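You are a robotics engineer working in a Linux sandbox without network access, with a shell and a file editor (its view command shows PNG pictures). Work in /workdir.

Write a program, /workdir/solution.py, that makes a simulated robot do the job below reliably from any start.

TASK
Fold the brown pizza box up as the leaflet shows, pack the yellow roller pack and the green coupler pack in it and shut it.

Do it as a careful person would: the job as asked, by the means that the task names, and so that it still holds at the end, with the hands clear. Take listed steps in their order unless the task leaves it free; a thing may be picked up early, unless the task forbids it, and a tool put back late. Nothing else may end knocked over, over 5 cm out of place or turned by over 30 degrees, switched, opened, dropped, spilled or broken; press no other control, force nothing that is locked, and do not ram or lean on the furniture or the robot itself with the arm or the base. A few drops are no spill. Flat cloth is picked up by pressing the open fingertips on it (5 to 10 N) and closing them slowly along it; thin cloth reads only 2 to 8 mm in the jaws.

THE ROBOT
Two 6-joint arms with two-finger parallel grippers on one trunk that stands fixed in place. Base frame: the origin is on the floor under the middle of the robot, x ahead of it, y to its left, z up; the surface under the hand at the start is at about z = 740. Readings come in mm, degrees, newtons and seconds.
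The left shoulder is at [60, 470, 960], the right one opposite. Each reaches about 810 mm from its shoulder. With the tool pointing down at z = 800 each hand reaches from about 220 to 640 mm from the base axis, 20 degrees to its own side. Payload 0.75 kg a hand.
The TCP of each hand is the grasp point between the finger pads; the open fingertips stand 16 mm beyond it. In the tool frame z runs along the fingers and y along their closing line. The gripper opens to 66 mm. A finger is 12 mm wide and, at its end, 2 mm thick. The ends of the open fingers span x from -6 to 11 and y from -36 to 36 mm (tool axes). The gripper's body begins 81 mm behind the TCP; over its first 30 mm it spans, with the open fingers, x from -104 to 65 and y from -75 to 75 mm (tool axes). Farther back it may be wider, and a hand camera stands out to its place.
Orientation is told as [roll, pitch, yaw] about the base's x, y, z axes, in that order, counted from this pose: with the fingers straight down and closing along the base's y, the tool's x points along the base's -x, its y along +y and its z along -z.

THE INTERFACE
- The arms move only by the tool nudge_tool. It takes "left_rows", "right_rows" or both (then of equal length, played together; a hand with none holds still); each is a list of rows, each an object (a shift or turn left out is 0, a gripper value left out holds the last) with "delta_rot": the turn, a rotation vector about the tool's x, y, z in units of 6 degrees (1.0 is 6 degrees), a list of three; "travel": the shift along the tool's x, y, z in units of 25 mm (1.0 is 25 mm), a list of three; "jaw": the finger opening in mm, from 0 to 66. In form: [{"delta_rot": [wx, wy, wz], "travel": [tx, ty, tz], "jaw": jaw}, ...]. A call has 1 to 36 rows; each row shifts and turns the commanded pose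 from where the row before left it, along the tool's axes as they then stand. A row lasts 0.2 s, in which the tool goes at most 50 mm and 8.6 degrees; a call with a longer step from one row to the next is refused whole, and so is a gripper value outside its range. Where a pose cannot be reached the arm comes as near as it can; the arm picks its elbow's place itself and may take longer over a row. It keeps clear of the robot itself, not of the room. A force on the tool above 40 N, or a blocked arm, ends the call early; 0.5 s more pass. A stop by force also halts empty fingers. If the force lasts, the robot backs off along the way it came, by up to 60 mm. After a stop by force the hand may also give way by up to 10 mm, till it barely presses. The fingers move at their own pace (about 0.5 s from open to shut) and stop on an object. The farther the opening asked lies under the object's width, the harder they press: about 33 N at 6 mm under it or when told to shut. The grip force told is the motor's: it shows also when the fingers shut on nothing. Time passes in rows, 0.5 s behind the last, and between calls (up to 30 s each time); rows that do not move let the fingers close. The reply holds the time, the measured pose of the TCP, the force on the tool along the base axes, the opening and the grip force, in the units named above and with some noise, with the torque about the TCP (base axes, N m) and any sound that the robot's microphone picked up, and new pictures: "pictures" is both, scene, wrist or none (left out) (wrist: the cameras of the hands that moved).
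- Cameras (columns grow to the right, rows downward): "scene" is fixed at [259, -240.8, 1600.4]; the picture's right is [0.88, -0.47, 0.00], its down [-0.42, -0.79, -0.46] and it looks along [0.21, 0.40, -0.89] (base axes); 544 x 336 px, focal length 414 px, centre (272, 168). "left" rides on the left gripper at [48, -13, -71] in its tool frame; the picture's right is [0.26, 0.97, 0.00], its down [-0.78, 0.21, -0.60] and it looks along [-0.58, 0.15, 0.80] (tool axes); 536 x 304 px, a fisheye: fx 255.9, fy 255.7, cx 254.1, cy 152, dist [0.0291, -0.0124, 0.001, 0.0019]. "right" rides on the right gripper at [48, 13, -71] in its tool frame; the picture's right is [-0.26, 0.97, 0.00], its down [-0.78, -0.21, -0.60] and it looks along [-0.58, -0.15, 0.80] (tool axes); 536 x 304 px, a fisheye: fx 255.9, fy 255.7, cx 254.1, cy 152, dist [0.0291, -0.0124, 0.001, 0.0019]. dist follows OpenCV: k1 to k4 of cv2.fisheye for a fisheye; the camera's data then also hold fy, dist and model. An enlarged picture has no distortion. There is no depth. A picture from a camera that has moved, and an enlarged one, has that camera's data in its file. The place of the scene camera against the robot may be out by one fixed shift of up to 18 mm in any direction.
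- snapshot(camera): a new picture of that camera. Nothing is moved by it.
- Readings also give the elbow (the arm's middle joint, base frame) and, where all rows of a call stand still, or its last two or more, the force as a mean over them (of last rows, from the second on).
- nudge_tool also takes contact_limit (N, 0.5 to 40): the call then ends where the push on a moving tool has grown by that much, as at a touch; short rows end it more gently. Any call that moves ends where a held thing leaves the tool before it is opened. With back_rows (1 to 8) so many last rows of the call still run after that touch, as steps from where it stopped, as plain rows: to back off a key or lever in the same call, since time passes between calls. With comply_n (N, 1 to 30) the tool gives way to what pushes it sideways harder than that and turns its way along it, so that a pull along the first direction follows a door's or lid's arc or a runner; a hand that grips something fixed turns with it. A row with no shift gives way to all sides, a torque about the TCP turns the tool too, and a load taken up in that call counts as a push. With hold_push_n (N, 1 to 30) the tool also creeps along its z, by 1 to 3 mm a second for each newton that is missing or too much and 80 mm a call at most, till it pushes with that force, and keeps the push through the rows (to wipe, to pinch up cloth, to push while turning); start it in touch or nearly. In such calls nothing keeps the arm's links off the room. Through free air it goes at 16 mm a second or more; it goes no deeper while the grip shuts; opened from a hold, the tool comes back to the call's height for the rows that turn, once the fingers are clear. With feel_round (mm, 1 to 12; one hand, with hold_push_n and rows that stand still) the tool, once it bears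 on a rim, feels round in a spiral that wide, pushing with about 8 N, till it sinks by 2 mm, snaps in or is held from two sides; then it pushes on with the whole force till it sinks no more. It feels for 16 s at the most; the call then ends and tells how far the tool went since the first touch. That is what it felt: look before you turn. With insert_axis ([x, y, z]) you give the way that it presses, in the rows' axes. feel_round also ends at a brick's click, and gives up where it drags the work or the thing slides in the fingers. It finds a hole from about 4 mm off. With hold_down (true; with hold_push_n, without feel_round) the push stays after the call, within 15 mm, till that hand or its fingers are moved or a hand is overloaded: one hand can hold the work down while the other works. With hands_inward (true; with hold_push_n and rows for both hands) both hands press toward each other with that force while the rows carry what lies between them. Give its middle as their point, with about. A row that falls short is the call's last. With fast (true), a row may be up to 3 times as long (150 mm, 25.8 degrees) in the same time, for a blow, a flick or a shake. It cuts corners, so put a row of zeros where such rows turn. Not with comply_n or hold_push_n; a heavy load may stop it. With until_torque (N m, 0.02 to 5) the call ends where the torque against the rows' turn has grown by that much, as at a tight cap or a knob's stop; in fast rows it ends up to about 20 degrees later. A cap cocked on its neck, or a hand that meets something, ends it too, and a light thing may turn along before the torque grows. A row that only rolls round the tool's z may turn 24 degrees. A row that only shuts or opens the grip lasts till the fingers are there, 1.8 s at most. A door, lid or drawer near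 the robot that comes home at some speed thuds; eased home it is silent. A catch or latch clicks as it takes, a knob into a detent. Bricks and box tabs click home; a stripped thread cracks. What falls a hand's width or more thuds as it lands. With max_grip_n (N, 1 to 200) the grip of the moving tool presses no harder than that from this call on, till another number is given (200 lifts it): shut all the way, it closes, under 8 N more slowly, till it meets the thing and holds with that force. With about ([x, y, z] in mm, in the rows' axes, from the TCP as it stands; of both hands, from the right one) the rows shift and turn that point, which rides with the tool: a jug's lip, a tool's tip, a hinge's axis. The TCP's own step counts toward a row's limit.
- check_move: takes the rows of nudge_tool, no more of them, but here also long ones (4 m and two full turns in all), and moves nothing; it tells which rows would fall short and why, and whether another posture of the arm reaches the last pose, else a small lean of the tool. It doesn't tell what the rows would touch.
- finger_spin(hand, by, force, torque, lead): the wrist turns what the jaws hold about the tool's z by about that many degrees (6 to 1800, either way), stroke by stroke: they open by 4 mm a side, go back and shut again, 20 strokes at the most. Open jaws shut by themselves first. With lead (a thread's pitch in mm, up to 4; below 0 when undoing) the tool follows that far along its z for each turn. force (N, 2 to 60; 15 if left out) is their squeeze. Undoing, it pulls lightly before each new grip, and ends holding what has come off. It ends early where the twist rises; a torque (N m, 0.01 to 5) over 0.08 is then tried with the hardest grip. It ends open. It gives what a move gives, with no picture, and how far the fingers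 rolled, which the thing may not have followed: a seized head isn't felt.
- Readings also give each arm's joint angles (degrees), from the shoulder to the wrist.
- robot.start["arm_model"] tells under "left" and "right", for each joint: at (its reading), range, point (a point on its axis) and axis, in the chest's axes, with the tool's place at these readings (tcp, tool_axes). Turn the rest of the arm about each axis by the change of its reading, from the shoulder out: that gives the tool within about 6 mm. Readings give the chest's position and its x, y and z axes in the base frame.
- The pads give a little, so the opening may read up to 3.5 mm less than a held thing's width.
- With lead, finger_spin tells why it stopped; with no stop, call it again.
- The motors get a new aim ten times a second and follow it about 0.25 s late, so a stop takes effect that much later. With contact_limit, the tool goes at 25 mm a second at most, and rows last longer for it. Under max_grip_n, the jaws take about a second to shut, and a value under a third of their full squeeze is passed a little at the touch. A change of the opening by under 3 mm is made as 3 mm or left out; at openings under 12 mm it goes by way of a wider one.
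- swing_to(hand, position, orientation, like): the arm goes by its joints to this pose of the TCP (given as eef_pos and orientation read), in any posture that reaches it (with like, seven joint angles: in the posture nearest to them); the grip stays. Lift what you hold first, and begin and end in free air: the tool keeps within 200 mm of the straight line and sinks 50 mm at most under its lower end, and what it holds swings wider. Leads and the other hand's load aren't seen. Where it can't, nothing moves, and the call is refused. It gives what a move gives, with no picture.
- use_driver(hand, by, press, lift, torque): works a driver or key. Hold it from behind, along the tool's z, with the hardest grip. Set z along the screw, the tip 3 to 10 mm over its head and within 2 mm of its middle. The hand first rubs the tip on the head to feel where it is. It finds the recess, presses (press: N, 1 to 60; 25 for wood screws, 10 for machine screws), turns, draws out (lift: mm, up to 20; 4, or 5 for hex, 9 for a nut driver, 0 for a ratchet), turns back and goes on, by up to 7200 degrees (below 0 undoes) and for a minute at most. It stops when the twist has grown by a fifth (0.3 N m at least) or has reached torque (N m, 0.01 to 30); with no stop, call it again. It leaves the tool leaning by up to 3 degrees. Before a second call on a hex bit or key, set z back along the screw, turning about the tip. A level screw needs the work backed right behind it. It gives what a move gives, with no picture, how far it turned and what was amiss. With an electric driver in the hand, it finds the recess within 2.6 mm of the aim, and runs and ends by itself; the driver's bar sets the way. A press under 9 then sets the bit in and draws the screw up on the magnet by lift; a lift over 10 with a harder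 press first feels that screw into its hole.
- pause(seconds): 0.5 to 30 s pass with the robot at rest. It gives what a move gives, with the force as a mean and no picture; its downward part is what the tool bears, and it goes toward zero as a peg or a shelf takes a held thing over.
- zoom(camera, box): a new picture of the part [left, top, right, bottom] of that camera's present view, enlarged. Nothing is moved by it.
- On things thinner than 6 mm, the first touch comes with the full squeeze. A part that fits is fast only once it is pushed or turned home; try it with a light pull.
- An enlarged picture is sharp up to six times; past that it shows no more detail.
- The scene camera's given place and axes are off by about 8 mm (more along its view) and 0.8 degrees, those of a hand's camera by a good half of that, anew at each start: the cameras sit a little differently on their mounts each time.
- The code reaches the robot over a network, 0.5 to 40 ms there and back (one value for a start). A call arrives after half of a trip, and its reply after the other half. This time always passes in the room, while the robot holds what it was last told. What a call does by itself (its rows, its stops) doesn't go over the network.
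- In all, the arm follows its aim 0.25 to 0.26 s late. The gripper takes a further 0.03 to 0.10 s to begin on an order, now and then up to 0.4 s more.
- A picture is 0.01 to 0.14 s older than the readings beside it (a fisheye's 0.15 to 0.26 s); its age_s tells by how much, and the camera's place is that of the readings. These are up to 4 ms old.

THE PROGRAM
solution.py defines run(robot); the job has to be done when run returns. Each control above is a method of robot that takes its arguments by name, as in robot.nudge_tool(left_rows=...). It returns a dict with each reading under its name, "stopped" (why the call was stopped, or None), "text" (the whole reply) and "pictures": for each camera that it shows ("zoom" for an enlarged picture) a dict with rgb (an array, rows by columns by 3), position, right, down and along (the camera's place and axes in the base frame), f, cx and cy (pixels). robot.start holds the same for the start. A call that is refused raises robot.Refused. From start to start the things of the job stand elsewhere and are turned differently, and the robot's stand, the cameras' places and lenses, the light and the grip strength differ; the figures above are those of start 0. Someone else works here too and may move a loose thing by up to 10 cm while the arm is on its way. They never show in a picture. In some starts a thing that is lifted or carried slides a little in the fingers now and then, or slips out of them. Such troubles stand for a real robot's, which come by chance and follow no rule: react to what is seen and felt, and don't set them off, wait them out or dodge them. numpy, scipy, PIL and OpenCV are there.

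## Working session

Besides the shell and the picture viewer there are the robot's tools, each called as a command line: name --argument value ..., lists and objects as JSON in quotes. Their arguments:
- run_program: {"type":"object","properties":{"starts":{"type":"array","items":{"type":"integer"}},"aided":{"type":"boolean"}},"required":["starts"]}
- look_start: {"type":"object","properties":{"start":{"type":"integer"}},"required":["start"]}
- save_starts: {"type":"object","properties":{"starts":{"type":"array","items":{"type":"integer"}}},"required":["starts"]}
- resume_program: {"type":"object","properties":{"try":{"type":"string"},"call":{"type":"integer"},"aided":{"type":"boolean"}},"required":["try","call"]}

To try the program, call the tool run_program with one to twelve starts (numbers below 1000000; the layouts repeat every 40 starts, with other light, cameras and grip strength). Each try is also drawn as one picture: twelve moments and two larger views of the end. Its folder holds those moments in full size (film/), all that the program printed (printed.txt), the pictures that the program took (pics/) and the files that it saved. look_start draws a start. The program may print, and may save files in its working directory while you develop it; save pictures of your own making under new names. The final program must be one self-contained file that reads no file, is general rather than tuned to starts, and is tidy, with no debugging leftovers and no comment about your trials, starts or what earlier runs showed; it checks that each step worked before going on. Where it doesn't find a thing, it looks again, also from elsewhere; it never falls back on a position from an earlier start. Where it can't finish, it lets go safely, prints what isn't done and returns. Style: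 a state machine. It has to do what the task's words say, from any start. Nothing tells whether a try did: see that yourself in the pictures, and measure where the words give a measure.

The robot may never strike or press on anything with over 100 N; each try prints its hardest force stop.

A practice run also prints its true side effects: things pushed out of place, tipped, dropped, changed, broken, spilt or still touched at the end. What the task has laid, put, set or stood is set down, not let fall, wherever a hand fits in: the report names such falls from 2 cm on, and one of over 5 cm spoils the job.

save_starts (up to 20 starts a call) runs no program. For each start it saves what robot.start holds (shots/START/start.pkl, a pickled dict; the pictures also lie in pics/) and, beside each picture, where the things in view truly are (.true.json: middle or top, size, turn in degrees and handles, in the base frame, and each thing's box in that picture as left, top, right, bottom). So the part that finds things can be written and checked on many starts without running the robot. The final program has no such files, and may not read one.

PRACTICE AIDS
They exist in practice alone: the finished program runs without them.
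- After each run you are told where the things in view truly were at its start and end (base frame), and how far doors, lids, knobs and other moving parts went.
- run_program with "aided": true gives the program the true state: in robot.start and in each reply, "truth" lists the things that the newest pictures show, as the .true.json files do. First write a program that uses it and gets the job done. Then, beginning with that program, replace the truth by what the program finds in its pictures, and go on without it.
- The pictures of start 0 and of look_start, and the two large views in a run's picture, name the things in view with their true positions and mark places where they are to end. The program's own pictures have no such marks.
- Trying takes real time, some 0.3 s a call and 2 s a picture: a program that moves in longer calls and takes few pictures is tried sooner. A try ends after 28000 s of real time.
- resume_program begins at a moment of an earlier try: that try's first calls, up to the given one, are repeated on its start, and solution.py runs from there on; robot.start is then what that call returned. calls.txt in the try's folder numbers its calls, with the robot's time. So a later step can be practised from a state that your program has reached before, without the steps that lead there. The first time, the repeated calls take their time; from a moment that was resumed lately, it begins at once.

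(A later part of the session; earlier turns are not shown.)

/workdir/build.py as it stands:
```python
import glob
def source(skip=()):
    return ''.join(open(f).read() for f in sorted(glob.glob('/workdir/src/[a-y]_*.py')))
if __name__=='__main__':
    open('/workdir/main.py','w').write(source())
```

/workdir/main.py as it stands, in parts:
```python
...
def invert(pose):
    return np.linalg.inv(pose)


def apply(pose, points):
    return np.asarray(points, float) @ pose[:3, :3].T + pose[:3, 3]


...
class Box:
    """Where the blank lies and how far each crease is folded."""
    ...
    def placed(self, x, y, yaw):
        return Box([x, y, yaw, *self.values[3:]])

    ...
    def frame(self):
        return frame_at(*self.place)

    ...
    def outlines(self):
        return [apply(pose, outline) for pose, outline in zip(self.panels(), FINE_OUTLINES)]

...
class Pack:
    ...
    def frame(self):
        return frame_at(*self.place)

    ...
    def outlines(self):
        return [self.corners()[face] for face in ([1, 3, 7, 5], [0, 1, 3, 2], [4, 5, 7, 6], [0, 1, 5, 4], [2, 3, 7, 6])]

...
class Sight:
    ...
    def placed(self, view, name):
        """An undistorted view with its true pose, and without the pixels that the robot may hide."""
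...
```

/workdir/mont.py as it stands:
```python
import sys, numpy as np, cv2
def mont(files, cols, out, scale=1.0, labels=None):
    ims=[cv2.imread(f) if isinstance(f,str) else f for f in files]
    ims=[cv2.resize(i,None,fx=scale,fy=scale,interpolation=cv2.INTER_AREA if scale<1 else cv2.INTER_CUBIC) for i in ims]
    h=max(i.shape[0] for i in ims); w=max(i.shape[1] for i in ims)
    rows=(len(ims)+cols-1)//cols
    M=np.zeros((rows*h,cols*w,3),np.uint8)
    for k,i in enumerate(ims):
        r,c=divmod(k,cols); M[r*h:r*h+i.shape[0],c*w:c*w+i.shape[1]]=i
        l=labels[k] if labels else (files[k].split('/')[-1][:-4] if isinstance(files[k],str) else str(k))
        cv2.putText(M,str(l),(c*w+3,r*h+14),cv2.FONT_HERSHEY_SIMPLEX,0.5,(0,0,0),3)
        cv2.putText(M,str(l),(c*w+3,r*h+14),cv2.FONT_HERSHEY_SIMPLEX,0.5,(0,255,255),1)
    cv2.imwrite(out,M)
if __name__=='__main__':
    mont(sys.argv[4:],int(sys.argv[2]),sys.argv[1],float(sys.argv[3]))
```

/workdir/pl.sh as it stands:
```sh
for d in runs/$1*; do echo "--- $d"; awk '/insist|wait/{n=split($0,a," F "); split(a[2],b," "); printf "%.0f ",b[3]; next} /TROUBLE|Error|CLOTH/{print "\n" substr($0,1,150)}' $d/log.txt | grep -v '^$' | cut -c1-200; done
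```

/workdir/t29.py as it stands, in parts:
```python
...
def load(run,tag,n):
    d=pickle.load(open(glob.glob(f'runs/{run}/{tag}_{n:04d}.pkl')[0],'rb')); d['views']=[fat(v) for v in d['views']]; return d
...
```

run_program --starts '[16,29,10,23]' --aided true

```text
start 16: the program ran to its end; ended at 790 s after 525 calls; force stops 2, the hardest at 59 N; side effects: none; picture: runs/090_start16/film.png
truly, at the start (base frame, mm): brown pizza box middle [275.0, 159.0, 742.0], turned -33.0 degrees; yellow roller pack middle [414.0, -170.0, 757.0], turned 92.0 degrees; brown pizza box inside top [276.0, 160.0, 743.0], turned -33.0 degrees; green coupler pack middle [304.0, -175.0, 757.0], turned 92.0 degrees; brown pizza box back wall middle [334.0, 249.0, 742.0], turned to 0.1 degrees (shut 90.0, open 0.0); brown pizza box right back ear middle [432.0, 184.0, 742.0], turned to 0.0 degrees (shut 90.0, open 0.0); brown pizza box right side middle [374.0, 94.0, 742.0], turned to -0.0 degrees (shut 90.0, open 0.0); brown pizza box lid middle [391.0, 335.0, 743.0], turned to 0.8 degrees (shut 90.0, open 0.0); brown pizza box right lid wing middle [482.0, 279.0, 743.0], turned to -0.0 degrees (shut 90.0, open 0.0); brown pizza box left back ear middle [235.0, 313.0, 741.0], turned to 0.0 degrees (shut 90.0, open 0.0); small plywood board middle [359.0, -172.0, 744.0], turned 92.0 degrees; brown pizza box left side middle [176.0, 224.0, 742.0], turned to -0.0 degrees (shut 90.0, open 0.0); brown pizza box front wall middle [215.0, 68.0, 742.0], turned to -0.0 degrees (shut 90.0, open 0.0); brown pizza box right front ear middle [314.0, 4.0, 742.0], turned to 0.0 degrees (shut 90.0, open 0.0); brown pizza box left lid wing middle [303.0, 397.0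, 743.0], turned to -0.0 degrees (shut 90.0, open 0.0); brown pizza box wall top middle [199.0, 43.0, 742.0], turned to 0.0 degrees (shut 90.0, open 0.0)
truly, at the end (base frame, mm): brown pizza box middle [323.0, 117.0, 743.0], turned -19.0 degrees; yellow roller pack middle [414.0, -170.0, 757.0], turned 92.0 degrees; brown pizza box inside top [323.0, 118.0, 744.0], turned -19.0 degrees; green coupler pack middle [304.0, -175.0, 757.0], turned 92.0 degrees; cross coupler middle [445.0, -335.0, 753.0], turned -45.0 degrees; small plywood board middle [359.0, -172.0, 744.0], turned 92.0 degrees; teal gear motor middle [445.0, -436.0, 758.0], turned -90.0 degrees; nylon spacer middle [540.0, -330.0, 758.0], turned -90.0 degrees; nylon spacer middle [540.0, -360.0, 758.0], turned -90.0 degrees; pin rack middle [540.0, -375.0, 747.0], turned -90.0 degrees; roller post middle [615.0, -308.0, 760.0], turned -90.0 degrees; roller post middle [615.0, -356.0, 760.0], turned -90.0 degrees; brown pizza box inner wall middle [267.0, -41.0, 742.0], turned to 0.7 degrees (shut 90.0, open 0.0); brown pizza box right front ear middle [398.0, -24.0, 742.0], turned to 1.1 degrees (shut 90.0, open 0.0); brown pizza box lid flap middle [425.0, 409.0, 747.0], turned to -1.3 degrees (shut 90.0, open 0.0); brown pizza box wall top middle [277.0, -14.0, 742.0], turned to 0.6 degrees (shut 90.0, open 0.0)
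truly, parts that move: brown pizza box back wall turns from 90 (shut) to 0 (open) degrees: 0.1 at the start, -6.5 to 7.5 on the way, -3.1 at the end; brown pizza box right back ear turns from 90 (shut) to 0 (open) degrees: 0 at the start, -0.2 to 0.5 on the way, 0 at the end; brown pizza box right side turns from 90 (shut) to 0 (open) degrees: -0 at the start, -0 to 0.4 on the way, 0 at the end; brown pizza box lid turns from 90 (shut) to 0 (open) degrees: 0.8 at the start, -1.2 to 5.9 on the way, 4.3 at the end; brown pizza box right lid wing turns from 90 (shut) to 0 (open) degrees: -0 at the start, -0 to 2.2 on the way, 0.1 at the end; brown pizza box left back ear turns from 90 (shut) to 0 (open) degrees: 0 at the start, -0.4 to 0.2 on the way, 0 at the end; brown pizza box left side turns from 90 (shut) to 0 (open) degrees: -0 at the start, -0 to 0.6 on the way, 0.1 at the end; brown pizza box front wall turns from 90 (shut) to 0 (open) degrees: -0 at the start, -0.2 to 1.1 on the way, 0.7 at the end
While finding the blank: stopped in row 3 (right hand): the force on the tool passed its limit at 40 N (the readings are from after the stop); the commanded pose is now the measured one
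While finding the blank: stopped in row 1 (left hand): the force on the tool passed its limit at 59 N (the readings are from after the stop); the commanded pose is now the measured one

start 29: the program ran to its end; ended at 670 s after 440 calls; force stops 0; side effects: none; picture: runs/090_start29/film.png
truly, at the start (base frame, mm): brown pizza box middle [358.0, 205.0, 742.0], turned -13.0 degrees; yellow roller pack middle [314.0, -142.0, 757.0], turned -113.0 degrees; brown pizza box inside top [358.0, 207.0, 743.0], turned -13.0 degrees; green coupler pack middle [415.0, -185.0, 757.0], turned -113.0 degrees; small plywood board middle [364.0, -164.0, 744.0], turned -113.0 degrees; brown pizza box right back ear middle [497.0, 283.0, 742.0], turned to -0.0 degrees (shut 90.0, open 0.0); brown pizza box back wall middle [382.0, 310.0, 742.0], turned to 0.1 degrees (shut 90.0, open 0.0); brown pizza box right lid wing middle [510.0, 390.0, 742.0], turned to 0.0 degrees (shut 90.0, open 0.0); brown pizza box lid middle [405.0, 411.0, 742.0], turned to 0.0 degrees (shut 90.0, open 0.0); brown pizza box inner wall middle [320.0, 42.0, 742.0], turned to 0.0 degrees (shut 90.0, open 0.0); brown pizza box right side middle [473.0, 179.0, 742.0], turned to -0.0 degrees (shut 90.0, open 0.0); brown pizza box wall top middle [327.0, 70.0, 742.0], turned to 0.0 degrees (shut 90.0, open 0.0); brown pizza box front wall middle [333.0, 99.0, 742.0], turned to -0.0 degrees (shut 90.0, open 0.0); purple cloth middle [602.0, 462.0, 756.0], its own corners [[618.0, 584.0, 741.0], [665.0, 459.0, 741.0], [532.0, 389.0, 740.0], [514.0, 417.0, 740.0]], 26% lying open; brown pizza box right front ear middle [449.0, 74.0, 742.0], turned to -0.0 degrees (shut 90.0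, open 0.0); brown pizza box left back ear middle [266.0, 336.0, 742.0], turned to -0.0 degrees (shut 90.0, open 0.0)
truly, at the end (base frame, mm): brown pizza box middle [348.0, 188.0, 742.0], turned -14.0 degrees; yellow roller pack middle [314.0, -142.0, 757.0], turned -113.0 degrees; brown pizza box inside top [349.0, 189.0, 743.0], turned -14.0 degrees; green coupler pack middle [415.0, -185.0, 757.0], turned -113.0 degrees; cross coupler middle [495.0, -335.0, 753.0], turned -45.0 degrees; teal gear motor middle [495.0, -436.0, 758.0], turned -90.0 degrees; small plywood board middle [364.0, -164.0, 744.0], turned -113.0 degrees; nylon spacer middle [590.0, -330.0, 758.0], turned -90.0 degrees; brown pizza box lid flap middle [425.0, 488.0, 742.0], turned to 0.4 degrees (shut 90.0, open 0.0); brown pizza box left lid wing middle [298.0, 422.0, 742.0], turned to 0.0 degrees (shut 90.0, open 0.0); nylon spacer middle [590.0, -360.0, 758.0], turned -90.0 degrees; brass thumb nut middle [590.0, -390.0, 754.0], turned -90.0 degrees; pin rack middle [590.0, -375.0, 747.0], turned -90.0 degrees; brass thumb nut middle [590.0, -420.0, 754.0], turned -90.0 degrees; brown pizza box lid middle [401.0, 392.0, 741.0], turned to 0.0 degrees (shut 90.0, open 0.0); roller post middle [665.0, -308.0, 760.0], turned -90.0 degrees
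truly, parts that move: brown pizza box right back ear turns from 90 (shut) to 0 (open) degrees: -0 at the start, -0.1 to 0.5 on the way, 0.5 at the end; brown pizza box back wall turns from 90 (shut) to 0 (open) degrees: 0.1 at the start, -0.1 to 2.1 on the way, -0 at the end; brown pizza box right lid wing turns from 90 (shut) to 0 (open) degrees: 0 at the start, -0.7 to 1.2 on the way, 0.1 at the end; brown pizza box lid turns from 90 (shut) to 0 (open) degrees: 0 at the start, -0.9 to 1.8 on the way, 0 at the end; brown pizza box inner wall turns from 90 (shut) to 0 (open) degrees: 0 at the start, 0 to 0.1 on the way, 0 at the end; brown pizza box right side turns from 90 (shut) to 0 (open) degrees: -0 at the start, -0 to 0.1 on the way, 0.1 at the end; brown pizza box wall top turns from 90 (shut) to 0 (open) degrees: 0 at the start, 0 to 0.1 on the way, 0 at the end; brown pizza box front wall turns from 90 (shut) to 0 (open) degrees: -0 at the start, -0 to 0.3 on the way, 0 at the end

start 10: the program ran to its end; ended at 301 s after 197 calls; force stops 0; side effects: none; picture: runs/090_start10/film.png
truly, at the start (base frame, mm): brown pizza box middle [393.0, 93.0, 742.0], turned -14.0 degrees; yellow roller pack middle [382.0, -277.0, 757.0], turned -85.0 degrees; brown pizza box inside top [393.0, 95.0, 743.0], turned -14.0 degrees; green coupler pack middle [491.0, -267.0, 757.0], turned -85.0 degrees; small plywood board middle [436.0, -272.0, 744.0], turned -85.0 degrees; brown pizza box left side middle [278.0, 121.0, 742.0], turned to 0.0 degrees (shut 90.0, open 0.0); brown pizza box front wall middle [367.0, -12.0, 742.0], turned to -0.0 degrees (shut 90.0, open 0.0); brown pizza box left front ear middle [252.0, 17.0, 742.0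], turned to 0.0 degrees (shut 90.0, open 0.0); brown pizza box back wall middle [419.0, 198.0, 742.0], turned to 0.1 degrees (shut 90.0, open 0.0); brown pizza box wall top middle [359.0, -41.0, 742.0], turned to 0.0 degrees (shut 90.0, open 0.0); brown pizza box left back ear middle [304.0, 226.0, 742.0], turned to -0.0 degrees (shut 90.0, open 0.0); brown pizza box inner wall middle [352.0, -70.0, 742.0], turned to 0.0 degrees (shut 90.0, open 0.0); brown pizza box right side middle [507.0, 64.0, 742.0], turned to -0.0 degrees (shut 90.0, open 0.0); brown pizza box right front ear middle [481.0, -40.0, 742.0], turned to -0.0 degrees (shut 90.0, open 0.0); cross coupler middle [545.0, -435.0, 753.0], turned -45.0 degrees; brown pizza box right back ear middle [533.0, 169.0, 742.0], turned to -0.0 degrees (shut 90.0, open 0.0)
truly, at the end (base frame, mm): brown pizza box middle [381.0, 85.0, 742.0], turned -15.0 degrees; yellow roller pack middle [382.0, -277.0, 757.0], turned -85.0 degrees; brown pizza box inside top [381.0, 86.0, 743.0], turned -15.0 degrees; green coupler pack middle [491.0, -267.0, 757.0], turned -85.0 degrees; small plywood board middle [436.0, -272.0, 744.0], turned -85.0 degrees; brown pizza box left lid wing middle [332.0, 320.0, 742.0], turned to -0.0 degrees (shut 90.0, open 0.0); brown pizza box left back ear middle [294.0, 219.0, 742.0], turned to 0.0 degrees (shut 90.0, open 0.0); brown pizza box inner wall middle [337.0, -77.0, 742.0], turned to 0.0 degrees (shut 90.0, open 0.0); brown pizza box lid middle [435.0, 289.0, 742.0], turned to 0.2 degrees (shut 90.0, open 0.0); brown pizza box back wall middle [409.0, 189.0, 742.0], turned to 0.0 degrees (shut 90.0, open 0.0); brown pizza box wall top middle [345.0, -49.0, 742.0], turned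 to 0.0 degrees (shut 90.0, open 0.0); cross coupler middle [545.0, -435.0, 753.0], turned -45.0 degrees; brown pizza box lid flap middle [461.0, 384.0, 742.0], turned to -0.0 degrees (shut 90.0, open 0.0); brown pizza box right front ear middle [467.0, -50.0, 742.0], turned to 0.3 degrees (shut 90.0, open 0.0); brown pizza box front wall middle [352.0, -20.0, 742.0], turned to 0.2 degrees (shut 90.0, open 0.0); brown pizza box left side middle [266.0, 115.0, 742.0], turned to 0.1 degrees (shut 90.0, open 0.0)
truly, parts that move: brown pizza box left side turns from 90 (shut) to 0 (open) degrees: 0 at the start, 0 to 0.1 on the way, 0.1 at the end; brown pizza box front wall turns from 90 (shut) to 0 (open) degrees: -0 at the start, -0 to 0.2 on the way, 0.2 at the end; brown pizza box left front ear turns from 90 (shut) to 0 (open) degrees: 0 at the start, 0 to 0.2 on the way, 0.2 at the end; brown pizza box back wall turns from 90 (shut) to 0 (open) degrees: 0.1 at the start, 0 to 0.4 on the way, 0 at the end; brown pizza box wall top turns from 90 (shut) to 0 (open) degrees: 0 at the start, 0 to 0 on the way, 0 at the end; brown pizza box left back ear turns from 90 (shut) to 0 (open) degrees: -0 at the start, -0 to -0 on the way, 0 at the end; brown pizza box inner wall turns from 90 (shut) to 0 (open) degrees: 0 at the start, 0 to 0 on the way, 0 at the end; brown pizza box right side turns from 90 (shut) to 0 (open) degrees: -0 at the start, -0 to -0 on the way, 0 at the end

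start 23: the program ran to its end; ended at 697 s after 439 calls; force stops 0; side effects: none; picture: runs/090_start23/film.png
truly, at the start (base frame, mm): brown pizza box middle [394.0, 51.0, 742.0], turned -2.0 degrees; yellow roller pack middle [329.0, -218.0, 757.0], turned -88.0 degrees; brown pizza box inside top [394.0, 52.0, 743.0], turned -2.0 degrees; green coupler pack middle [439.0, -215.0, 757.0], turned -88.0 degrees; brown pizza box left side middle [276.0, 54.0, 742.0], turned to 0.0 degrees (shut 90.0, open 0.0); brown pizza box front wall middle [391.0, -58.0, 742.0], turned to -0.0 degrees (shut 90.0, open 0.0); brown pizza box back wall middle [397.0, 159.0, 742.0], turned to 0.1 degrees (shut 90.0, open 0.0); brown pizza box left front ear middle [273.0, -53.0, 742.0], turned to 0.0 degrees (shut 90.0, open 0.0); brown pizza box left back ear middle [279.0, 162.0, 742.0], turned to -0.0 degrees (shut 90.0, open 0.0); small plywood board middle [384.0, -216.0, 744.0], turned -88.0 degrees; brown pizza box wall top middle [390.0, -88.0, 742.0], turned to 0.0 degrees (shut 90.0, open 0.0); cross coupler middle [495.0, -435.0, 753.0], turned -45.0 degrees; brown pizza box right side middle [512.0, 47.0, 742.0], turned to -0.0 degrees (shut 90.0, open 0.0); brown pizza box inner wall middle [389.0, -117.0, 742.0], turned to 0.0 degrees (shut 90.0, open 0.0); brown pizza box right front ear middle [509.0, -60.0, 742.0], turned to -0.0 degrees (shut 90.0, open 0.0); brown pizza box right back ear middle [515.0, 155.0, 742.0], turned to -0.0 degrees (shut 90.0, open 0.0)
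truly, at the end (base frame, mm): brown pizza box middle [392.0, 29.0, 742.0], turned -3.0 degrees; yellow roller pack middle [329.0, -219.0, 757.0], turned -88.0 degrees; brown pizza box inside top [392.0, 30.0, 743.0], turned -3.0 degrees; green coupler pack middle [439.0, -216.0, 757.0], turned -88.0 degrees; small plywood board middle [384.0, -218.0, 744.0], turned -89.0 degrees; brown pizza box inner wall middle [384.0, -138.0, 748.0], turned to 1.5 degrees (shut 90.0, open 0.0); brown pizza box wall top middle [386.0, -109.0, 745.0], turned to 1.5 degrees (shut 90.0, open 0.0); brown pizza box front wall middle [387.0, -79.0, 743.0], turned to 3.2 degrees (shut 90.0, open 0.0); cross coupler middle [495.0, -435.0, 753.0], turned -45.0 degrees; brown pizza box left front ear middle [269.0, -73.0, 743.0], turned to 1.3 degrees (shut 90.0, open 0.0); brown pizza box right front ear middle [505.0, -84.0, 742.0], turned to 0.7 degrees (shut 90.0, open 0.0); nylon spacer middle [590.0, -430.0, 758.0], turned -90.0 degrees; nylon spacer middle [590.0, -460.0, 758.0], turned -90.0 degrees; teal gear motor middle [495.0, -536.0, 758.0], turned -90.0 degrees; pin rack middle [590.0, -475.0, 747.0], turned -90.0 degrees; brass thumb nut middle [590.0, -490.0, 754.0], turned -90.0 degrees
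truly, parts that move: brown pizza box left side turns from 90 (shut) to 0 (open) degrees: 0 at the start, 0 to 1.4 on the way, 1.3 at the end; brown pizza box front wall turns from 90 (shut) to 0 (open) degrees: -0 at the start, -0 to 3.4 on the way, 3.2 at the end; brown pizza box back wall turns from 90 (shut) to 0 (open) degrees: 0.1 at the start, 0 to 9.4 on the way, 0.3 at the end; brown pizza box left front ear turns from 90 (shut) to 0 (open) degrees: 0 at the start, 0 to 1.3 on the way, 1.3 at the end; brown pizza box left back ear turns from 90 (shut) to 0 (open) degrees: -0 at the start, -0 to 0.4 on the way, 0.3 at the end; brown pizza box wall top turns from 90 (shut) to 0 (open) degrees: 0 at the start, 0 to 1.8 on the way, 1.5 at the end; brown pizza box right side turns from 90 (shut) to 0 (open) degrees: -0 at the start, -0 to 0.9 on the way, 0.9 at the end; brown pizza box inner wall turns from 90 (shut) to 0 (open) degrees: 0 at the start, 0 to 1.6 on the way, 1.5 at the end
```

```bash
cd /workdir && sh pl.sh 090; python3 mont.py view/m.png 6 0.4 $(ls runs/090*/c*.png)
```

```text
--- runs/090_start10
CLOTH [652.0, 362.0, 756.0] 33 [[[570.0, 259.0, 740.0], [668.0, 245.0, 743.0], [731.0, 471.0, 745.0], [685.0, 508.0, 747.0]], [[668.0, 484.0, 741.0], 
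0 1 0 0 0 1 0 1 0 1 1 1 1 1 
CLOTH [661.0, 372.0, 756.0] 153 [[[577.0, 273.0, 741.0], [693.0, 256.0, 742.0], [749.0, 440.0, 741.0], [691.0, 518.0, 743.0]], [[670.0, 494.0, 741.0],
--- runs/090_start16
CLOTH [552.0, 462.0, 756.0] 77 [[[470.0, 358.0, 742.0], [568.0, 345.0, 743.0], [631.0, 571.0, 745.0], [585.0, 608.0, 747.0]], [[568.0, 584.0, 741.0], 
0 -0 0 1 0 0 0 1 0 0 0 1 1 1 
CLOTH [553.0, 460.0, 756.0] 198 [[[471.0, 350.0, 741.0], [571.0, 343.0, 758.0], [630.0, 571.0, 745.0], [587.0, 609.0, 746.0]], [[568.0, 585.0, 741.0],
0 0 3 8 
TROUBLE stopped in row 3 (right hand): the force on the tool passed its limit at 40 N (the readings are from after the stop); the commanded pose is no
CLOTH [551.0, 456.0, 757.0] 264 [[[458.0, 393.0, 759.0], [545.0, 326.0, 756.0], [629.0, 572.0, 747.0], [587.0, 610.0, 746.0]], [[567.0, 585.0, 741.0],
TROUBLE stopped in row 1 (left hand): the force on the tool passed its limit at 59 N (the readings are from after the stop); the commanded pose is now
CLOTH [553.0, 457.0, 755.0] 361 [[[460.0, 404.0, 764.0], [572.0, 335.0, 757.0], [629.0, 573.0, 747.0], [586.0, 610.0, 746.0]], [[566.0, 585.0, 741.0],
0 -0 -0 -0 0 0 0 0 0 0 0 0 0 -0 
CLOTH [557.0, 466.0, 755.0] 481 [[[461.0, 373.0, 740.0], [540.0, 334.0, 753.0], [645.0, 534.0, 741.0], [591.0, 617.0, 745.0]], [[569.0, 594.0, 741.0],
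--- runs/090_start23
CLOTH [602.0, 362.0, 756.0] 33 [[[519.0, 259.0, 740.0], [618.0, 245.0, 743.0], [681.0, 471.0, 745.0], [635.0, 508.0, 747.0]], [[618.0, 484.0, 741.0], 
0 -1 -1 -0 -0 -0 -0 -0 -0 -1 -1 -1 -1 -1 
CLOTH [605.0, 368.0, 755.0] 152 [[[512.0, 250.0, 740.0], [621.0, 249.0, 747.0], [681.0, 474.0, 743.0], [643.0, 516.0, 745.0]], [[621.0, 494.0, 741.0],
0 -0 2 5 1 -1 -1 -0 -0 -0 -0 -0 -0 0 0 
CLOTH [612.0, 376.0, 755.0] 274 [[[522.0, 273.0, 745.0], [656.0, 273.0, 746.0], [700.0, 452.0, 741.0], [639.0, 527.0, 745.0]], [[616.0, 504.0, 741.0],
0 -1 -0 -0 -0 -0 -0 -0 -0 -0 -0 -0 0 0 
CLOTH [618.0, 382.0, 755.0] 395 [[[527.0, 307.0, 749.0], [646.0, 263.0, 747.0], [722.0, 406.0, 754.0], [641.0, 531.0, 745.0]], [[617.0, 509.0, 741.0],
--- runs/090_start29
CLOTH [602.0, 462.0, 756.0] 27 [[[520.0, 359.0, 740.0], [617.0, 345.0, 743.0], [681.0, 571.0, 745.0], [635.0, 608.0, 747.0]], [[618.0, 584.0, 741.0], 
0 -0 -0 -0 -0 -0 0 0 0 -0 -0 0 0 0 
CLOTH [601.0, 464.0, 755.0] 148 [[[520.0, 349.0, 740.0], [623.0, 346.0, 743.0], [681.0, 571.0, 746.0], [638.0, 611.0, 746.0]], [[618.0, 587.0, 741.0],
0 -0 -0 -0 -0 -0 -0 0 0 0 0 -0 -1 -1 
CLOTH [602.0, 463.0, 755.0] 269 [[[521.0, 341.0, 740.0], [622.0, 342.0, 744.0], [680.0, 568.0, 745.0], [639.0, 610.0, 746.0]], [[618.0, 587.0, 741.0],
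0 -0 -0 -0 -0 -0 -0 -0 0 0 0 0 0 0 
CLOTH [605.0, 461.0, 756.0] 390 [[[534.0, 363.0, 741.0], [641.0, 349.0, 741.0], [678.0, 567.0, 747.0], [639.0, 610.0, 748.0]], [[618.0, 587.0, 741.0],
```

View /workdir/view/m.png

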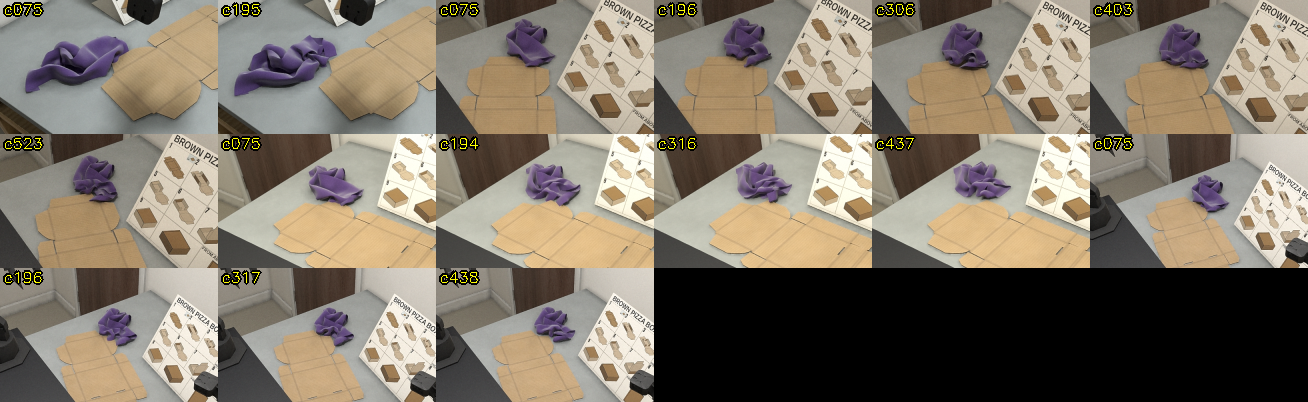

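```bash
cd /workdir && cat util.py | head -20; python3 - <<'EOF'
from lab import *
import json
for i in range(40):
    T={}
    for f in glob.glob(f'shots/{i}/**/*.true.json',recursive=True):
        d=json.load(open(f)); d=d if isinstance(d,list) else d.get('things',d)
        for t in d: T[t['name']]=t
    b=T['brown pizza box']; B=Box().placed(*b['centre'][:2],b['yaw'])
    c=T.get('purple cloth'); k=T.get('cross coupler')
    if c: cen=np.array(c['centre'][:2])
    elif k: cen=np.array(k['centre'][:2])+(107,797)
    else: print(i,'?'); continue
    out=[]
    for o in ((-70,-73),(-88,-45)):
        p=cen+o; depth=max(cv2.pointPolygonTest(np.float32(q[:,:2]),tuple(map(float,p)),True) for q in B.outlines())
        out.append((apply(invert(B.frame()),np.r_[p,740])[:2].round(),round(depth)))
    if max(o[1] for o in out)>-25: print(i,out)
EOF
```

```text
import json, pickle, numpy as np, cv2
from mont import mont
def project(pic,P):
    P=np.asarray(P,float); d=P-np.asarray(pic['position'])
    x=d@np.asarray(pic['right']); y=d@np.asarray(pic['down']); z=d@np.asarray(pic['along'])
    if pic.get('model')=='fisheye':
        r=np.hypot(x,y)+1e-9; th=np.arctan2(r,z); k=pic['dist']
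        td=th*(1+k[0]*th**2+k[1]*th**4+k[2]*th**6+k[3]*th**8)
        return np.stack([pic['cx']+pic['f']*td*x/r,pic['cy']+pic['fy']*td*y/r],-1)
    z=np.maximum(z,1e-3)
    return np.stack([pic['cx']+pic['f']*x/z,pic['cy']+pic['f']*y/z],-1)
def ortho(pic,z,x0=0,x1=800,y0=-500,y1=650,s=2.0):
    xs=np.arange(x1,x0,-s); ys=np.arange(y1,y0,-s)
    X,Y=np.meshgrid(xs,ys,indexing='ij')
    uv=project(pic,np.stack([X,Y,np.full_like(X,z)],-1)).astype(np.float32)-0.5
    return cv2.remap(np.ascontiguousarray(pic['rgb'][...,::-1]),uv[...,0],uv[...,1],cv2.INTER_LINEAR)
def start(i): return pickle.load(open(f'/workdir/shots/{i}/start.pkl','rb'))
def truth(i):
    T={}
    for c in ['scene','left','right']:
0 ?
1 ?
2 ?
4 ?
5 ?
6 ?
8 ?
9 ?
10 [(array([136., 236.]), -4), (array([112., 259.]), 13)]
11 ?
12 ?
13 ?
14 ?
16 ?
17 ?
18 ?
19 ?
21 ?
22 [(array([141., 246.]), -8), (array([122., 274.]), -5)]
23 [(array([130., 243.]), 3), (array([111., 270.]), 3)]
24 ?
25 ?
26 ?
27 ?
28 [(array([144., 273.]), -15), (array([119., 295.]), -23)]
29 [(array([128., 218.]), 4), (array([104., 242.]), 17)]
30 ?
31 ?
34 ?
35 ?
36 ?
37 ?
38 [(array([170., 251.]), -38), (array([148., 276.]), -19)]
```

```bash
cd /workdir && sed -n '/== 196/,/== 403/p' runs/090_start16/log.txt | grep -v insistX | cut -c1-170 | head -30
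```

```text
== 196 free_blank t 268 374
CLOTH [553.0, 460.0, 756.0] 198 [[[471.0, 350.0, 741.0], [571.0, 343.0, 758.0], [630.0, 571.0, 745.0], [587.0, 609.0, 746.0]], [[568.0, 585.0, 741.0], [615.0, 459.0, 741.
plan 11.5 [273.4 147.1 -32.9] left Pluck  tip[ 81 294   3] z[  0   0 -10] y[-8  6  0] crowd 0.0 hold  tip[  0 -25   7] z[-5  3 -8] y[-5 -9  0]
  201 look [273.3 146.9 -32.8] err [-1.7 -4.5 -0.1] fit 203 
     206 pressed l e [0 0 0] g 43.9 F 17 1.7 F [ 5.  -1.2 16.6] K [-5.5  0.8  7.3] sag [-4.4  1.2 11.5]
     214 pressed r e [1 0 0] g 66.0 F 22 1.5 F [ 1.9  8.9 19.8] K [ 6.8 13.5 13.2] sag [ -5.3 -10.   11.7]
     215 insist l e [ 0 -1  1] g 3.1 F 6 [] 0.0
     216 insist l e [-2 -9 -3] g 3.1 F 10 [] 0.2
     217 insist l e [  1 -17  -4] g 2.7 F 15 [] 3.0
     218 wait l e [  4 -15  -4] g 2.7 F 14 [] 7.6
  ! 219 nudge_tool stopped in row 3 (right hand): the force on the tool passed its limit at 40 N (the readings are from after the stop); the commanded pose is now the mea
  231 look [326.  117.7 -21.4] err [-1.  -4.3 -0.4] fit 454 
TROUBLE stopped in row 3 (right hand): the force on the tool passed its limit at 40 N (the readings are from after the stop); the commanded pose is now the measured one
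== 231 prepare t 330 492
prepared [325.6 119.3 -21.2] err [-1.4 -2.7 -0.2] 12 [159, 168, 155]
== 306 free_blank t 435 590
CLOTH [551.0, 456.0, 757.0] 264 [[[458.0, 393.0, 759.0], [545.0, 326.0, 756.0], [629.0, 572.0, 747.0], [587.0, 610.0, 746.0]], [[567.0, 585.0, 741.0], [616.0, 460.0, 741.
plan 6.0 [325.6 119.3 -21.2] left Pluck  tip[ 66 320   3] z[  0   0 -10] y[-9  4  0] crowd 0.0 hold  tip[-40 -25   6] z[ -2   3 -10] y[9 5 0]
  311 look [325.5 119.2 -21.3] err [-1.5 -3.   0.3] fit 205 
  ! 317 nudge_tool stopped in row 1 (left hand): the force on the tool passed its limit at 59 N (the readings are from after the stop); the commanded pose is now the meas
  328 look [328.  115.6 -20.8] err [-2.  -4.4  0.2] fit 471 
TROUBLE stopped in row 1 (left hand): the force on the tool passed its limit at 59 N (the readings are from after the stop); the commanded pose is now the measured one
== 328 prepare t 487 654
prepared [328.2 116.2 -20.7] err [-1.8 -3.8  0.3] 12 [156, 165, 172]
== 403 free_blank t 594 752
```

```bash
cd /workdir && ls && wc -l src/* && cat solution.py && cat lab.py && cat build.py
```

```text
__pycache__
body2.pkl
build.py
cal6.pkl
cal6b.pkl
dev.py
ed.py
fitlib.py
kin.py
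lab.py
log.txt
main.py
mont.py
o1.txt
o_all.txt
pics
pl.sh
rooms.pkl
runs
shots
solution.py
src
src_ctx10
src_ctx11
src_ctx8
src_ctx9
src_old
start0
steps.py
steps_old.py
t1.py
t10.py
t11.py
t12.py
t13.py
t14.py
t15.py
t16.py
t17.py
t18.py
t19.py
t2.py
t20.py
t21.py
t22.py
t23.py
t24.py
t24b.py
t25.py
t26.py
t27.py
t28.py
t29.py
t3.py
t30.py
t31.py
t32.py
t33.py
t34.py
t4.py
t5.py
t6.py
t7.py
t8.py
t9.py
top.txt
util.py
view
    95 src/a_geom.py
   323 src/b_arm.py
   191 src/c_card.py
   270 src/d_see.py
   236 src/e_sight.py
   506 src/f_moves.py
    99 src/g_room.py
   160 src/h_plan.py
   376 src/i_hands.py
   173 src/j_job.py
  2429 total
import sys; sys.path.insert(0,'/workdir')
from lab import *
def stop(job,name):
    if job.planner:
        cv2.imwrite(f'c{job.link.robot.n:03d}.png',job.sight.close_up('scene',apply(job.box.frame(),[[120,280,0]]),90).rgb[...,::-1].astype(np.uint8))
        job.sight.close_up('scene',apply(job.box.frame(),[[200,340,0]]),60); t=job.link.robot.T.get('purple cloth',{}); log('CLOTH',t.get('centre'),t.get('seen'),[t[k] for k in t if 'corner' in k])
    return name=='raise_wall'
def run(robot): go(robot,verbose=True,override=False,stop=stop)
"""development wrapper: logging, truth, checkpoints"""
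import sys, os, pickle, time, traceback, glob, gzip
sys.path.insert(0,'/workdir')
import numpy as np, cv2
import build
open('/workdir/main.py','w').write(build.source()) if open('/workdir/main.py').read()!=build.source() else None
import main as M
from main import *
np.set_printoptions(precision=1,suppress=True,linewidth=220)
F=None; OPT=dict(peek=False,override=True,stop=None,verbose=True)
def log(*a):
    global F
    if F is None: F=open('log.txt','w')
    print(*[round(float(x),1) if isinstance(x,(float,np.floating)) else x for x in a],file=F,flush=True)
def short(n):
    n=n.replace('brown pizza box','').strip().replace('left','near').replace('right','far').replace(' side',' wall').replace('lid wing','wing')
    return {'':'box','front wall':'front','wall top':'top','inner wall':'inner','back wall':'back','lid flap':'flap'}.get(n,n)
def abbr(k): return ''.join(w[0] for w in k.split()).upper()+('g' if 'wing' in k else '') if ' ' in k else k
class Spy:
    def __init__(s,robot,n=0):
        s.r=robot; s.start=robot.start; s.Refused=robot.Refused; s.n=n; s.T={}; s.fresh={}; s.time=robot.start.get('time',0); s.note(robot.start); s.t0=time.time()
    def note(s,r):
        if r.get('truth'):
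            s.fresh={short(t['name']):t for t in r['truth']}; s.T.update(s.fresh)
            for k in s.fresh: s.T[k]['seen']=s.n
        s.time=r.get('time',s.time)
    def __getattr__(s,name):
        f=getattr(s.r,name)
        def g(**k):
            r=f(**k); s.n+=1; s.note(r)
            extra=[l for l in r['text'].split('\n') if l and not l.startswith(('left_','right_','chest','time','left joints','right joints','stops so far'))]
            if extra and name not in('zoom','snapshot'): log('  !',s.n,name,' | '.join(extra)[:260])
            return r
        return g
    def box(s):
        b=M.Box(); t=s.T['box']; nom={'near wall':(-91.5,0),'far wall':(91.5,0),'back':(0,81.6),'front':(0,-81.6)}
        nm=[k for k in nom if k in s.T and s.T[k]['seen']>=t['seen']-2]
        A=np.array([(0,0)]+[nom[k] for k in nm],float); B=np.array([t['centre'][:2]]+[s.T[k]['pivot'][:2] for k in nm])
        yaw=np.angle(np.sum(((B-B.mean(0))@[1,1j])*((A-A.mean(0))@[1,1j]).conj()))/M.RAD if len(nm)>1 else t['yaw']
        b.values[:2]=B.mean(0)-M.turn(M.Z,yaw)[:2,:2]@A.mean(0); b.values[2]=yaw
        for k in M.CREASES:
            if k in s.T: b.values[b.NAMES.index(k)]=s.T[k]['now']
        return b
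    def angles(s,names=None): return ' '.join(f"{abbr(k)}={s.T[k]['now']:.0f}{'?'*(s.T[k]['seen']<s.n-3)}" for k in names or M.CREASES if k in s.T and (names or abs(s.T[k]['now'])>1.5))+(f" tilt={s.T['box']['tilt']}" if s.T.get('box',{}).get('tilt') else '')
def slim(view):
    v=M.View.__new__(M.View); v.__dict__.update({k:x for k,x in view.__dict__.items() if k in('lens','told','pose','doubt')}); v.png=cv2.imencode('.png',view.rgb.astype(np.uint8))[1]; v.mask=np.packbits(view.usable>0.5); return v
def fat(v):
    rgb=cv2.imdecode(v.png,1); w=M.View(dict(rgb=rgb,position=v.told[:3,3],right=v.told[:3,0],down=v.told[:3,1],along=v.told[:3,2],**v.lens)); w.pose,w.doubt=v.pose,v.doubt
    w.usable=np.unpackbits(v.mask)[:w.warmth.size].reshape(w.warmth.shape).astype(np.float32); return w
def mark(job):
    spy=job.link.robot; job.link.robot=None; st=job.link.state; job.link.state={k:v for k,v in st.items() if k!='pictures'}; tries=job.tries; job.tries=M.Counter(); done=job.done; job.done=[]
    pickle.dump(dict(job=job,n=spy.n,T=spy.T),gzip.open(f'mark_{spy.n}.pkl','wb',1))
    job.link.robot=spy; job.link.state=st; job.tries=tries; job.done=done
def loadmark(run,n): return pickle.load(gzip.open(glob.glob(f'/workdir/runs/{run}'+('' if run[-1]=='/' else '*/')+f'mark_{n}.pkl')[0],'rb'))
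def restore(robot,run,n):
    d=loadmark(run,n); job=d['job']; spy=Spy(robot,d['n']); spy.T={**d['T'],**spy.T}; job.link.robot=spy; job.link.arms=job.arms
    if 'left_eef_pos' in robot.start: job.link.state=robot.start
    job.box=M.Box(job.box.values); job.done=getattr(job,"done",[]); job.planner.room.snag=(lambda s: s if s is not None and len(s)==2 else None)(getattr(job.planner.room,"snag",None))
    for a in job.arms: a.holder=None
    if not hasattr(job.sight,'backdrops'):
        job.sight.backdrops={}
        for name in job.sight.lenses: job.sight.note_backdrop(name,spy.box())
    return job
def overlay(view,things,name=None):
    im=np.ascontiguousarray(view.rgb[...,::-1].astype(np.uint8)); im[view.usable<0.5,2]=90
    for thing,c in zip(things if isinstance(things,list) else [things],((255,80,0),(0,0,255))):
        for o in thing.outlines(): cv2.polylines(im,[np.round(np.clip(view.project(o)-0.5,-2000,2000)*16).astype(np.int32)],True,c,1,cv2.LINE_AA,4)
    if name: cv2.imwrite(name+'.png',im)
    return im
def guard(f,*a):
    try: f(*a)
    except Exception: log(traceback.format_exc()); print('FAILED',traceback.format_exc()[-300:])
def describe(m):
    p=m.keys[1][0]; return f"{type(m).__name__} {','.join(map(abbr,m.creases))} tip{apply(p,tip()).round().astype(int)} z{(p[:3,2]*10).round().astype(int)} y{(p[:3,1]*10).round().astype(int)}"
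class Stop(BaseException): pass
WATCH=[None]; HELD=[None,None]
def note(tag,job,*a):
    if tag=='plan':
        b=a[0]
        if len(b)>1: WATCH[0]=list(dict.fromkeys(tuple(b[3].creases)+tuple(t for t in b[3].touches if t in CREASES)+(('back','lid') if 'lid' in b[3].touches or 'flap' in b[3].touches else ())))
        log('plan',b[0],*([b[1],b[2].name,describe(b[3]),'crowd',b[3].crowding,'hold',describe(b[4])[5:] if b[4] else None] if len(b)>1 else [])); return
    if tag=='route':
        best=max(t[0] for t in a[1])
        if best<min(a[0],8): log('  tight route',job.name,a[0],[round(t[0]) for t in a[1]])
        return
    spy=job.link.robot; aided='box' in spy.T
    if tag=='state':
        name=a[0][1].__name__; log('==',spy.n,name,*map(abbr,a[0][2:]),'t',round(spy.time),round(time.time()-spy.t0))
        if job.planner: mark(job)
        if OPT['stop'] and OPT['stop'](job,name): raise Stop
    elif tag=='trouble': log('TROUBLE',a[0])
    elif tag=='prepared':
        log('prepared',job.box.place,'err',job.box.place-spy.box().place if aided else '',a[0],a[1]); pickle.dump((job.box.values,[slim(v) for s in a[2].values() for _,v in s]),open(f'survey{spy.n:03d}.pkl','wb'))
    elif tag=='look':
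        views,fit,before,outcome,creases,reach=a; n0=spy.n-3
        for k in creases if aided else ():
            if k not in spy.T or spy.T[k]['seen']<=n0:
                b=spy.box().folded({c:job.box[c] for c in creases}); job.sight.close_up('scene',b.outlines()[list(PANELS).index(k)],4)
        tb=spy.box() if aided else None
        pickle.dump(dict(views=[slim(v) for v in views],before=before.values,outcome=outcome and outcome.values,creases=creases,reach=reach,est=job.box.values,true=tb and tb.values,fresh=[k for k in spy.T if spy.T[k]['seen']>n0]),open(f'look_{spy.n:04d}.pkl','wb'))
        est=' '.join(f"{abbr(k)}={job.box[k]:.0f}±{d:.1f}" for k,d in track.doubts.items() if k in M.CREASES)
        log(' ',spy.n,'look',job.box.place,*(['err',job.box.place-tb.place] if aided else []),'fit',fit,est,*(['|',' '.join(f"{abbr(k)}={tb[k]:.0f}{'?'*(spy.T.get(k,{}).get('seen',0)<=n0)}" for k in creases)] if aided and creases else []))
        if aided and OPT['override']:
            bad=[k for k in creases if abs(job.box[k]-tb[k])>6 and spy.T.get(k,{}).get('seen',0)>n0]
            if bad or job.box.distance(tb)>12: log('OVERRIDE',bad); job.box=Box(np.r_[tb.place if job.box.distance(tb)>8 else job.box.place,job.box.folded({k:tb[k] for k in bad}).values[3:]])
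    elif tag=='shift': log('shift',a[0].name,describe(a[1]),a[2][0],'->',a[2][-1])
    elif tag in('search','inspect'):
        t=spy.T.get(a[0].name); log(' ',spy.n,tag,a[0].place,round(a[1],2),*([t['centre'],t['yaw'],t['foot_top_z'][0],t['tilt']] if t else []))
        pickle.dump(dict(views=[slim(v) for v in a[2]],name=a[0].name,est=a[0].place,true=t,greys=job.sight.greys),open(f'{tag}_{spy.n:04d}.pkl','wb'))
    else:
        arm=a[0]; P=M.invert(job.box.frame())@arm.pose(); rest=list(a[1:])
        if rest and isinstance(rest[0],Move): rest[:2]=[[round(rest[0].keys[rest[1]][2][n]) for n in WATCH[0] or ()]]
        peek=OPT['peek'] is True or OPT['peek'] and tag in OPT['peek']
        if not OPT['verbose'] and not peek and tag in('insist','play','closing') and np.linalg.norm(arm.force())<30: return
        if peek: v=job.sight.close_up('scene',np.vstack([M.apply(arm.pose(),[[0,0,0]]),M.apply(job.box.frame(),[[0,0,0]])]),40); cv2.imwrite(f'pk{spy.n:04d}.png',v.rgb[...,::-1].astype(np.uint8))
        if arm.holder:
            h=arm.holder; D=h.pose()@M.invert(HELD[0]); rest+=['held',job.box.frame()[:3,:3].T@(apply(h.pose(),tip())-apply(HELD[0],tip())),round(np.arctan2(D[1,0],D[0,0])/RAD,1)]
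            if peek and aided: tb=spy.box(); rest+=['true',job.box.frame()[:2,:2].T@(tb.place-HELD[1].place)[:2],round(tb.place[2]-HELD[1].place[2],1)]
        if OPT.get('joints'):
            q=arm.inverse(arm.reading()); r2=lambda v: str(np.round(v,2).tolist())
            rest+=['\n          F',arm.force()@job.box.frame()[:3,:3],'cmd-read+sag',r2(arm.inverse(arm.command)-q+sag(q)),'fric',r2(friction(q)),'drag',arm.drag,'aim-j',r2(arm.aim-arm.joints()),'trim',r2(arm.trim),'load',arm.load[:3]@job.box.frame()[:3,:3]]
            OPT['joints']-=1
            if not OPT['joints']: log('    ',spy.n,tag,*rest); os._exit(0) if 0 else None
        if tag=='pressed':
            HELD[:]=arm.pose(),spy.box() if aided else None; q=arm.inverse(arm.reading()); L=arm.leverage(q)
            rest+=['F',arm.force(),'K',-np.linalg.solve(L,(arm.inverse(arm.command)-q)*STIFFNESS)[:3],'sag',-np.linalg.solve(L,sag(q)*STIFFNESS)[:3]]
        log('    ',spy.n,tag,arm.name[0],'e',np.round((P-M.invert(job.box.frame())@arm.goal())[:3,3]).astype(int),'g',round(arm.gap(),1),'F',round(np.linalg.norm(arm.force())),*rest,*(['|',spy.angles(WATCH[0])] if peek and aided else []))
M.note=note
REC=[]; _send=M.Link.send
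def send(s,targets,**o):
    before={a:a.inverse(a.reading()) for a in targets[0]}
    _send(s,targets,**o)
    for a in targets[0]: REC.append((s.robot.n,a.side,a.inverse(a.command),a.inverse(a.reading()),before[a],a.drag.copy(),a.load.copy(),a.aim.copy(),a.trim.copy(),np.r_[a.force(),np.array(s.state[a.name+'_moment'])*1000],len(targets),a.jaw))
M.Link.send=send
def go(robot,run=None,n=None,**opt):
    OPT.update(opt)
    def body():
        job=restore(robot,run,n) if run else Job(Spy(robot))
        try: job.run()
        except Stop: log('stopped')
        pickle.dump(REC,open('rec.pkl','wb'))
        log('END',job.link.robot.n,job.link.robot.angles(),'t',round(job.link.robot.time),round(time.time()-job.link.robot.t0))
    guard(body)
def which(robot,cands):
    for run,n in cands:
        t=float([l for l in open(f'/workdir/runs/{run}/calls.txt') if l.startswith(f'{n} ')][0].split()[1])
        if abs(t-robot.start['time'])<6: return run+'/',n
    raise KeyError(robot.start['time'])
def START():
    import re
    return int(re.search(r'start(\d+)',os.getcwd())[1])
import glob
def source(skip=()):
    return ''.join(open(f).read() for f in sorted(glob.glob('/workdir/src/[a-y]_*.py')))
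if __name__=='__main__':
    open('/workdir/main.py','w').write(source())
```

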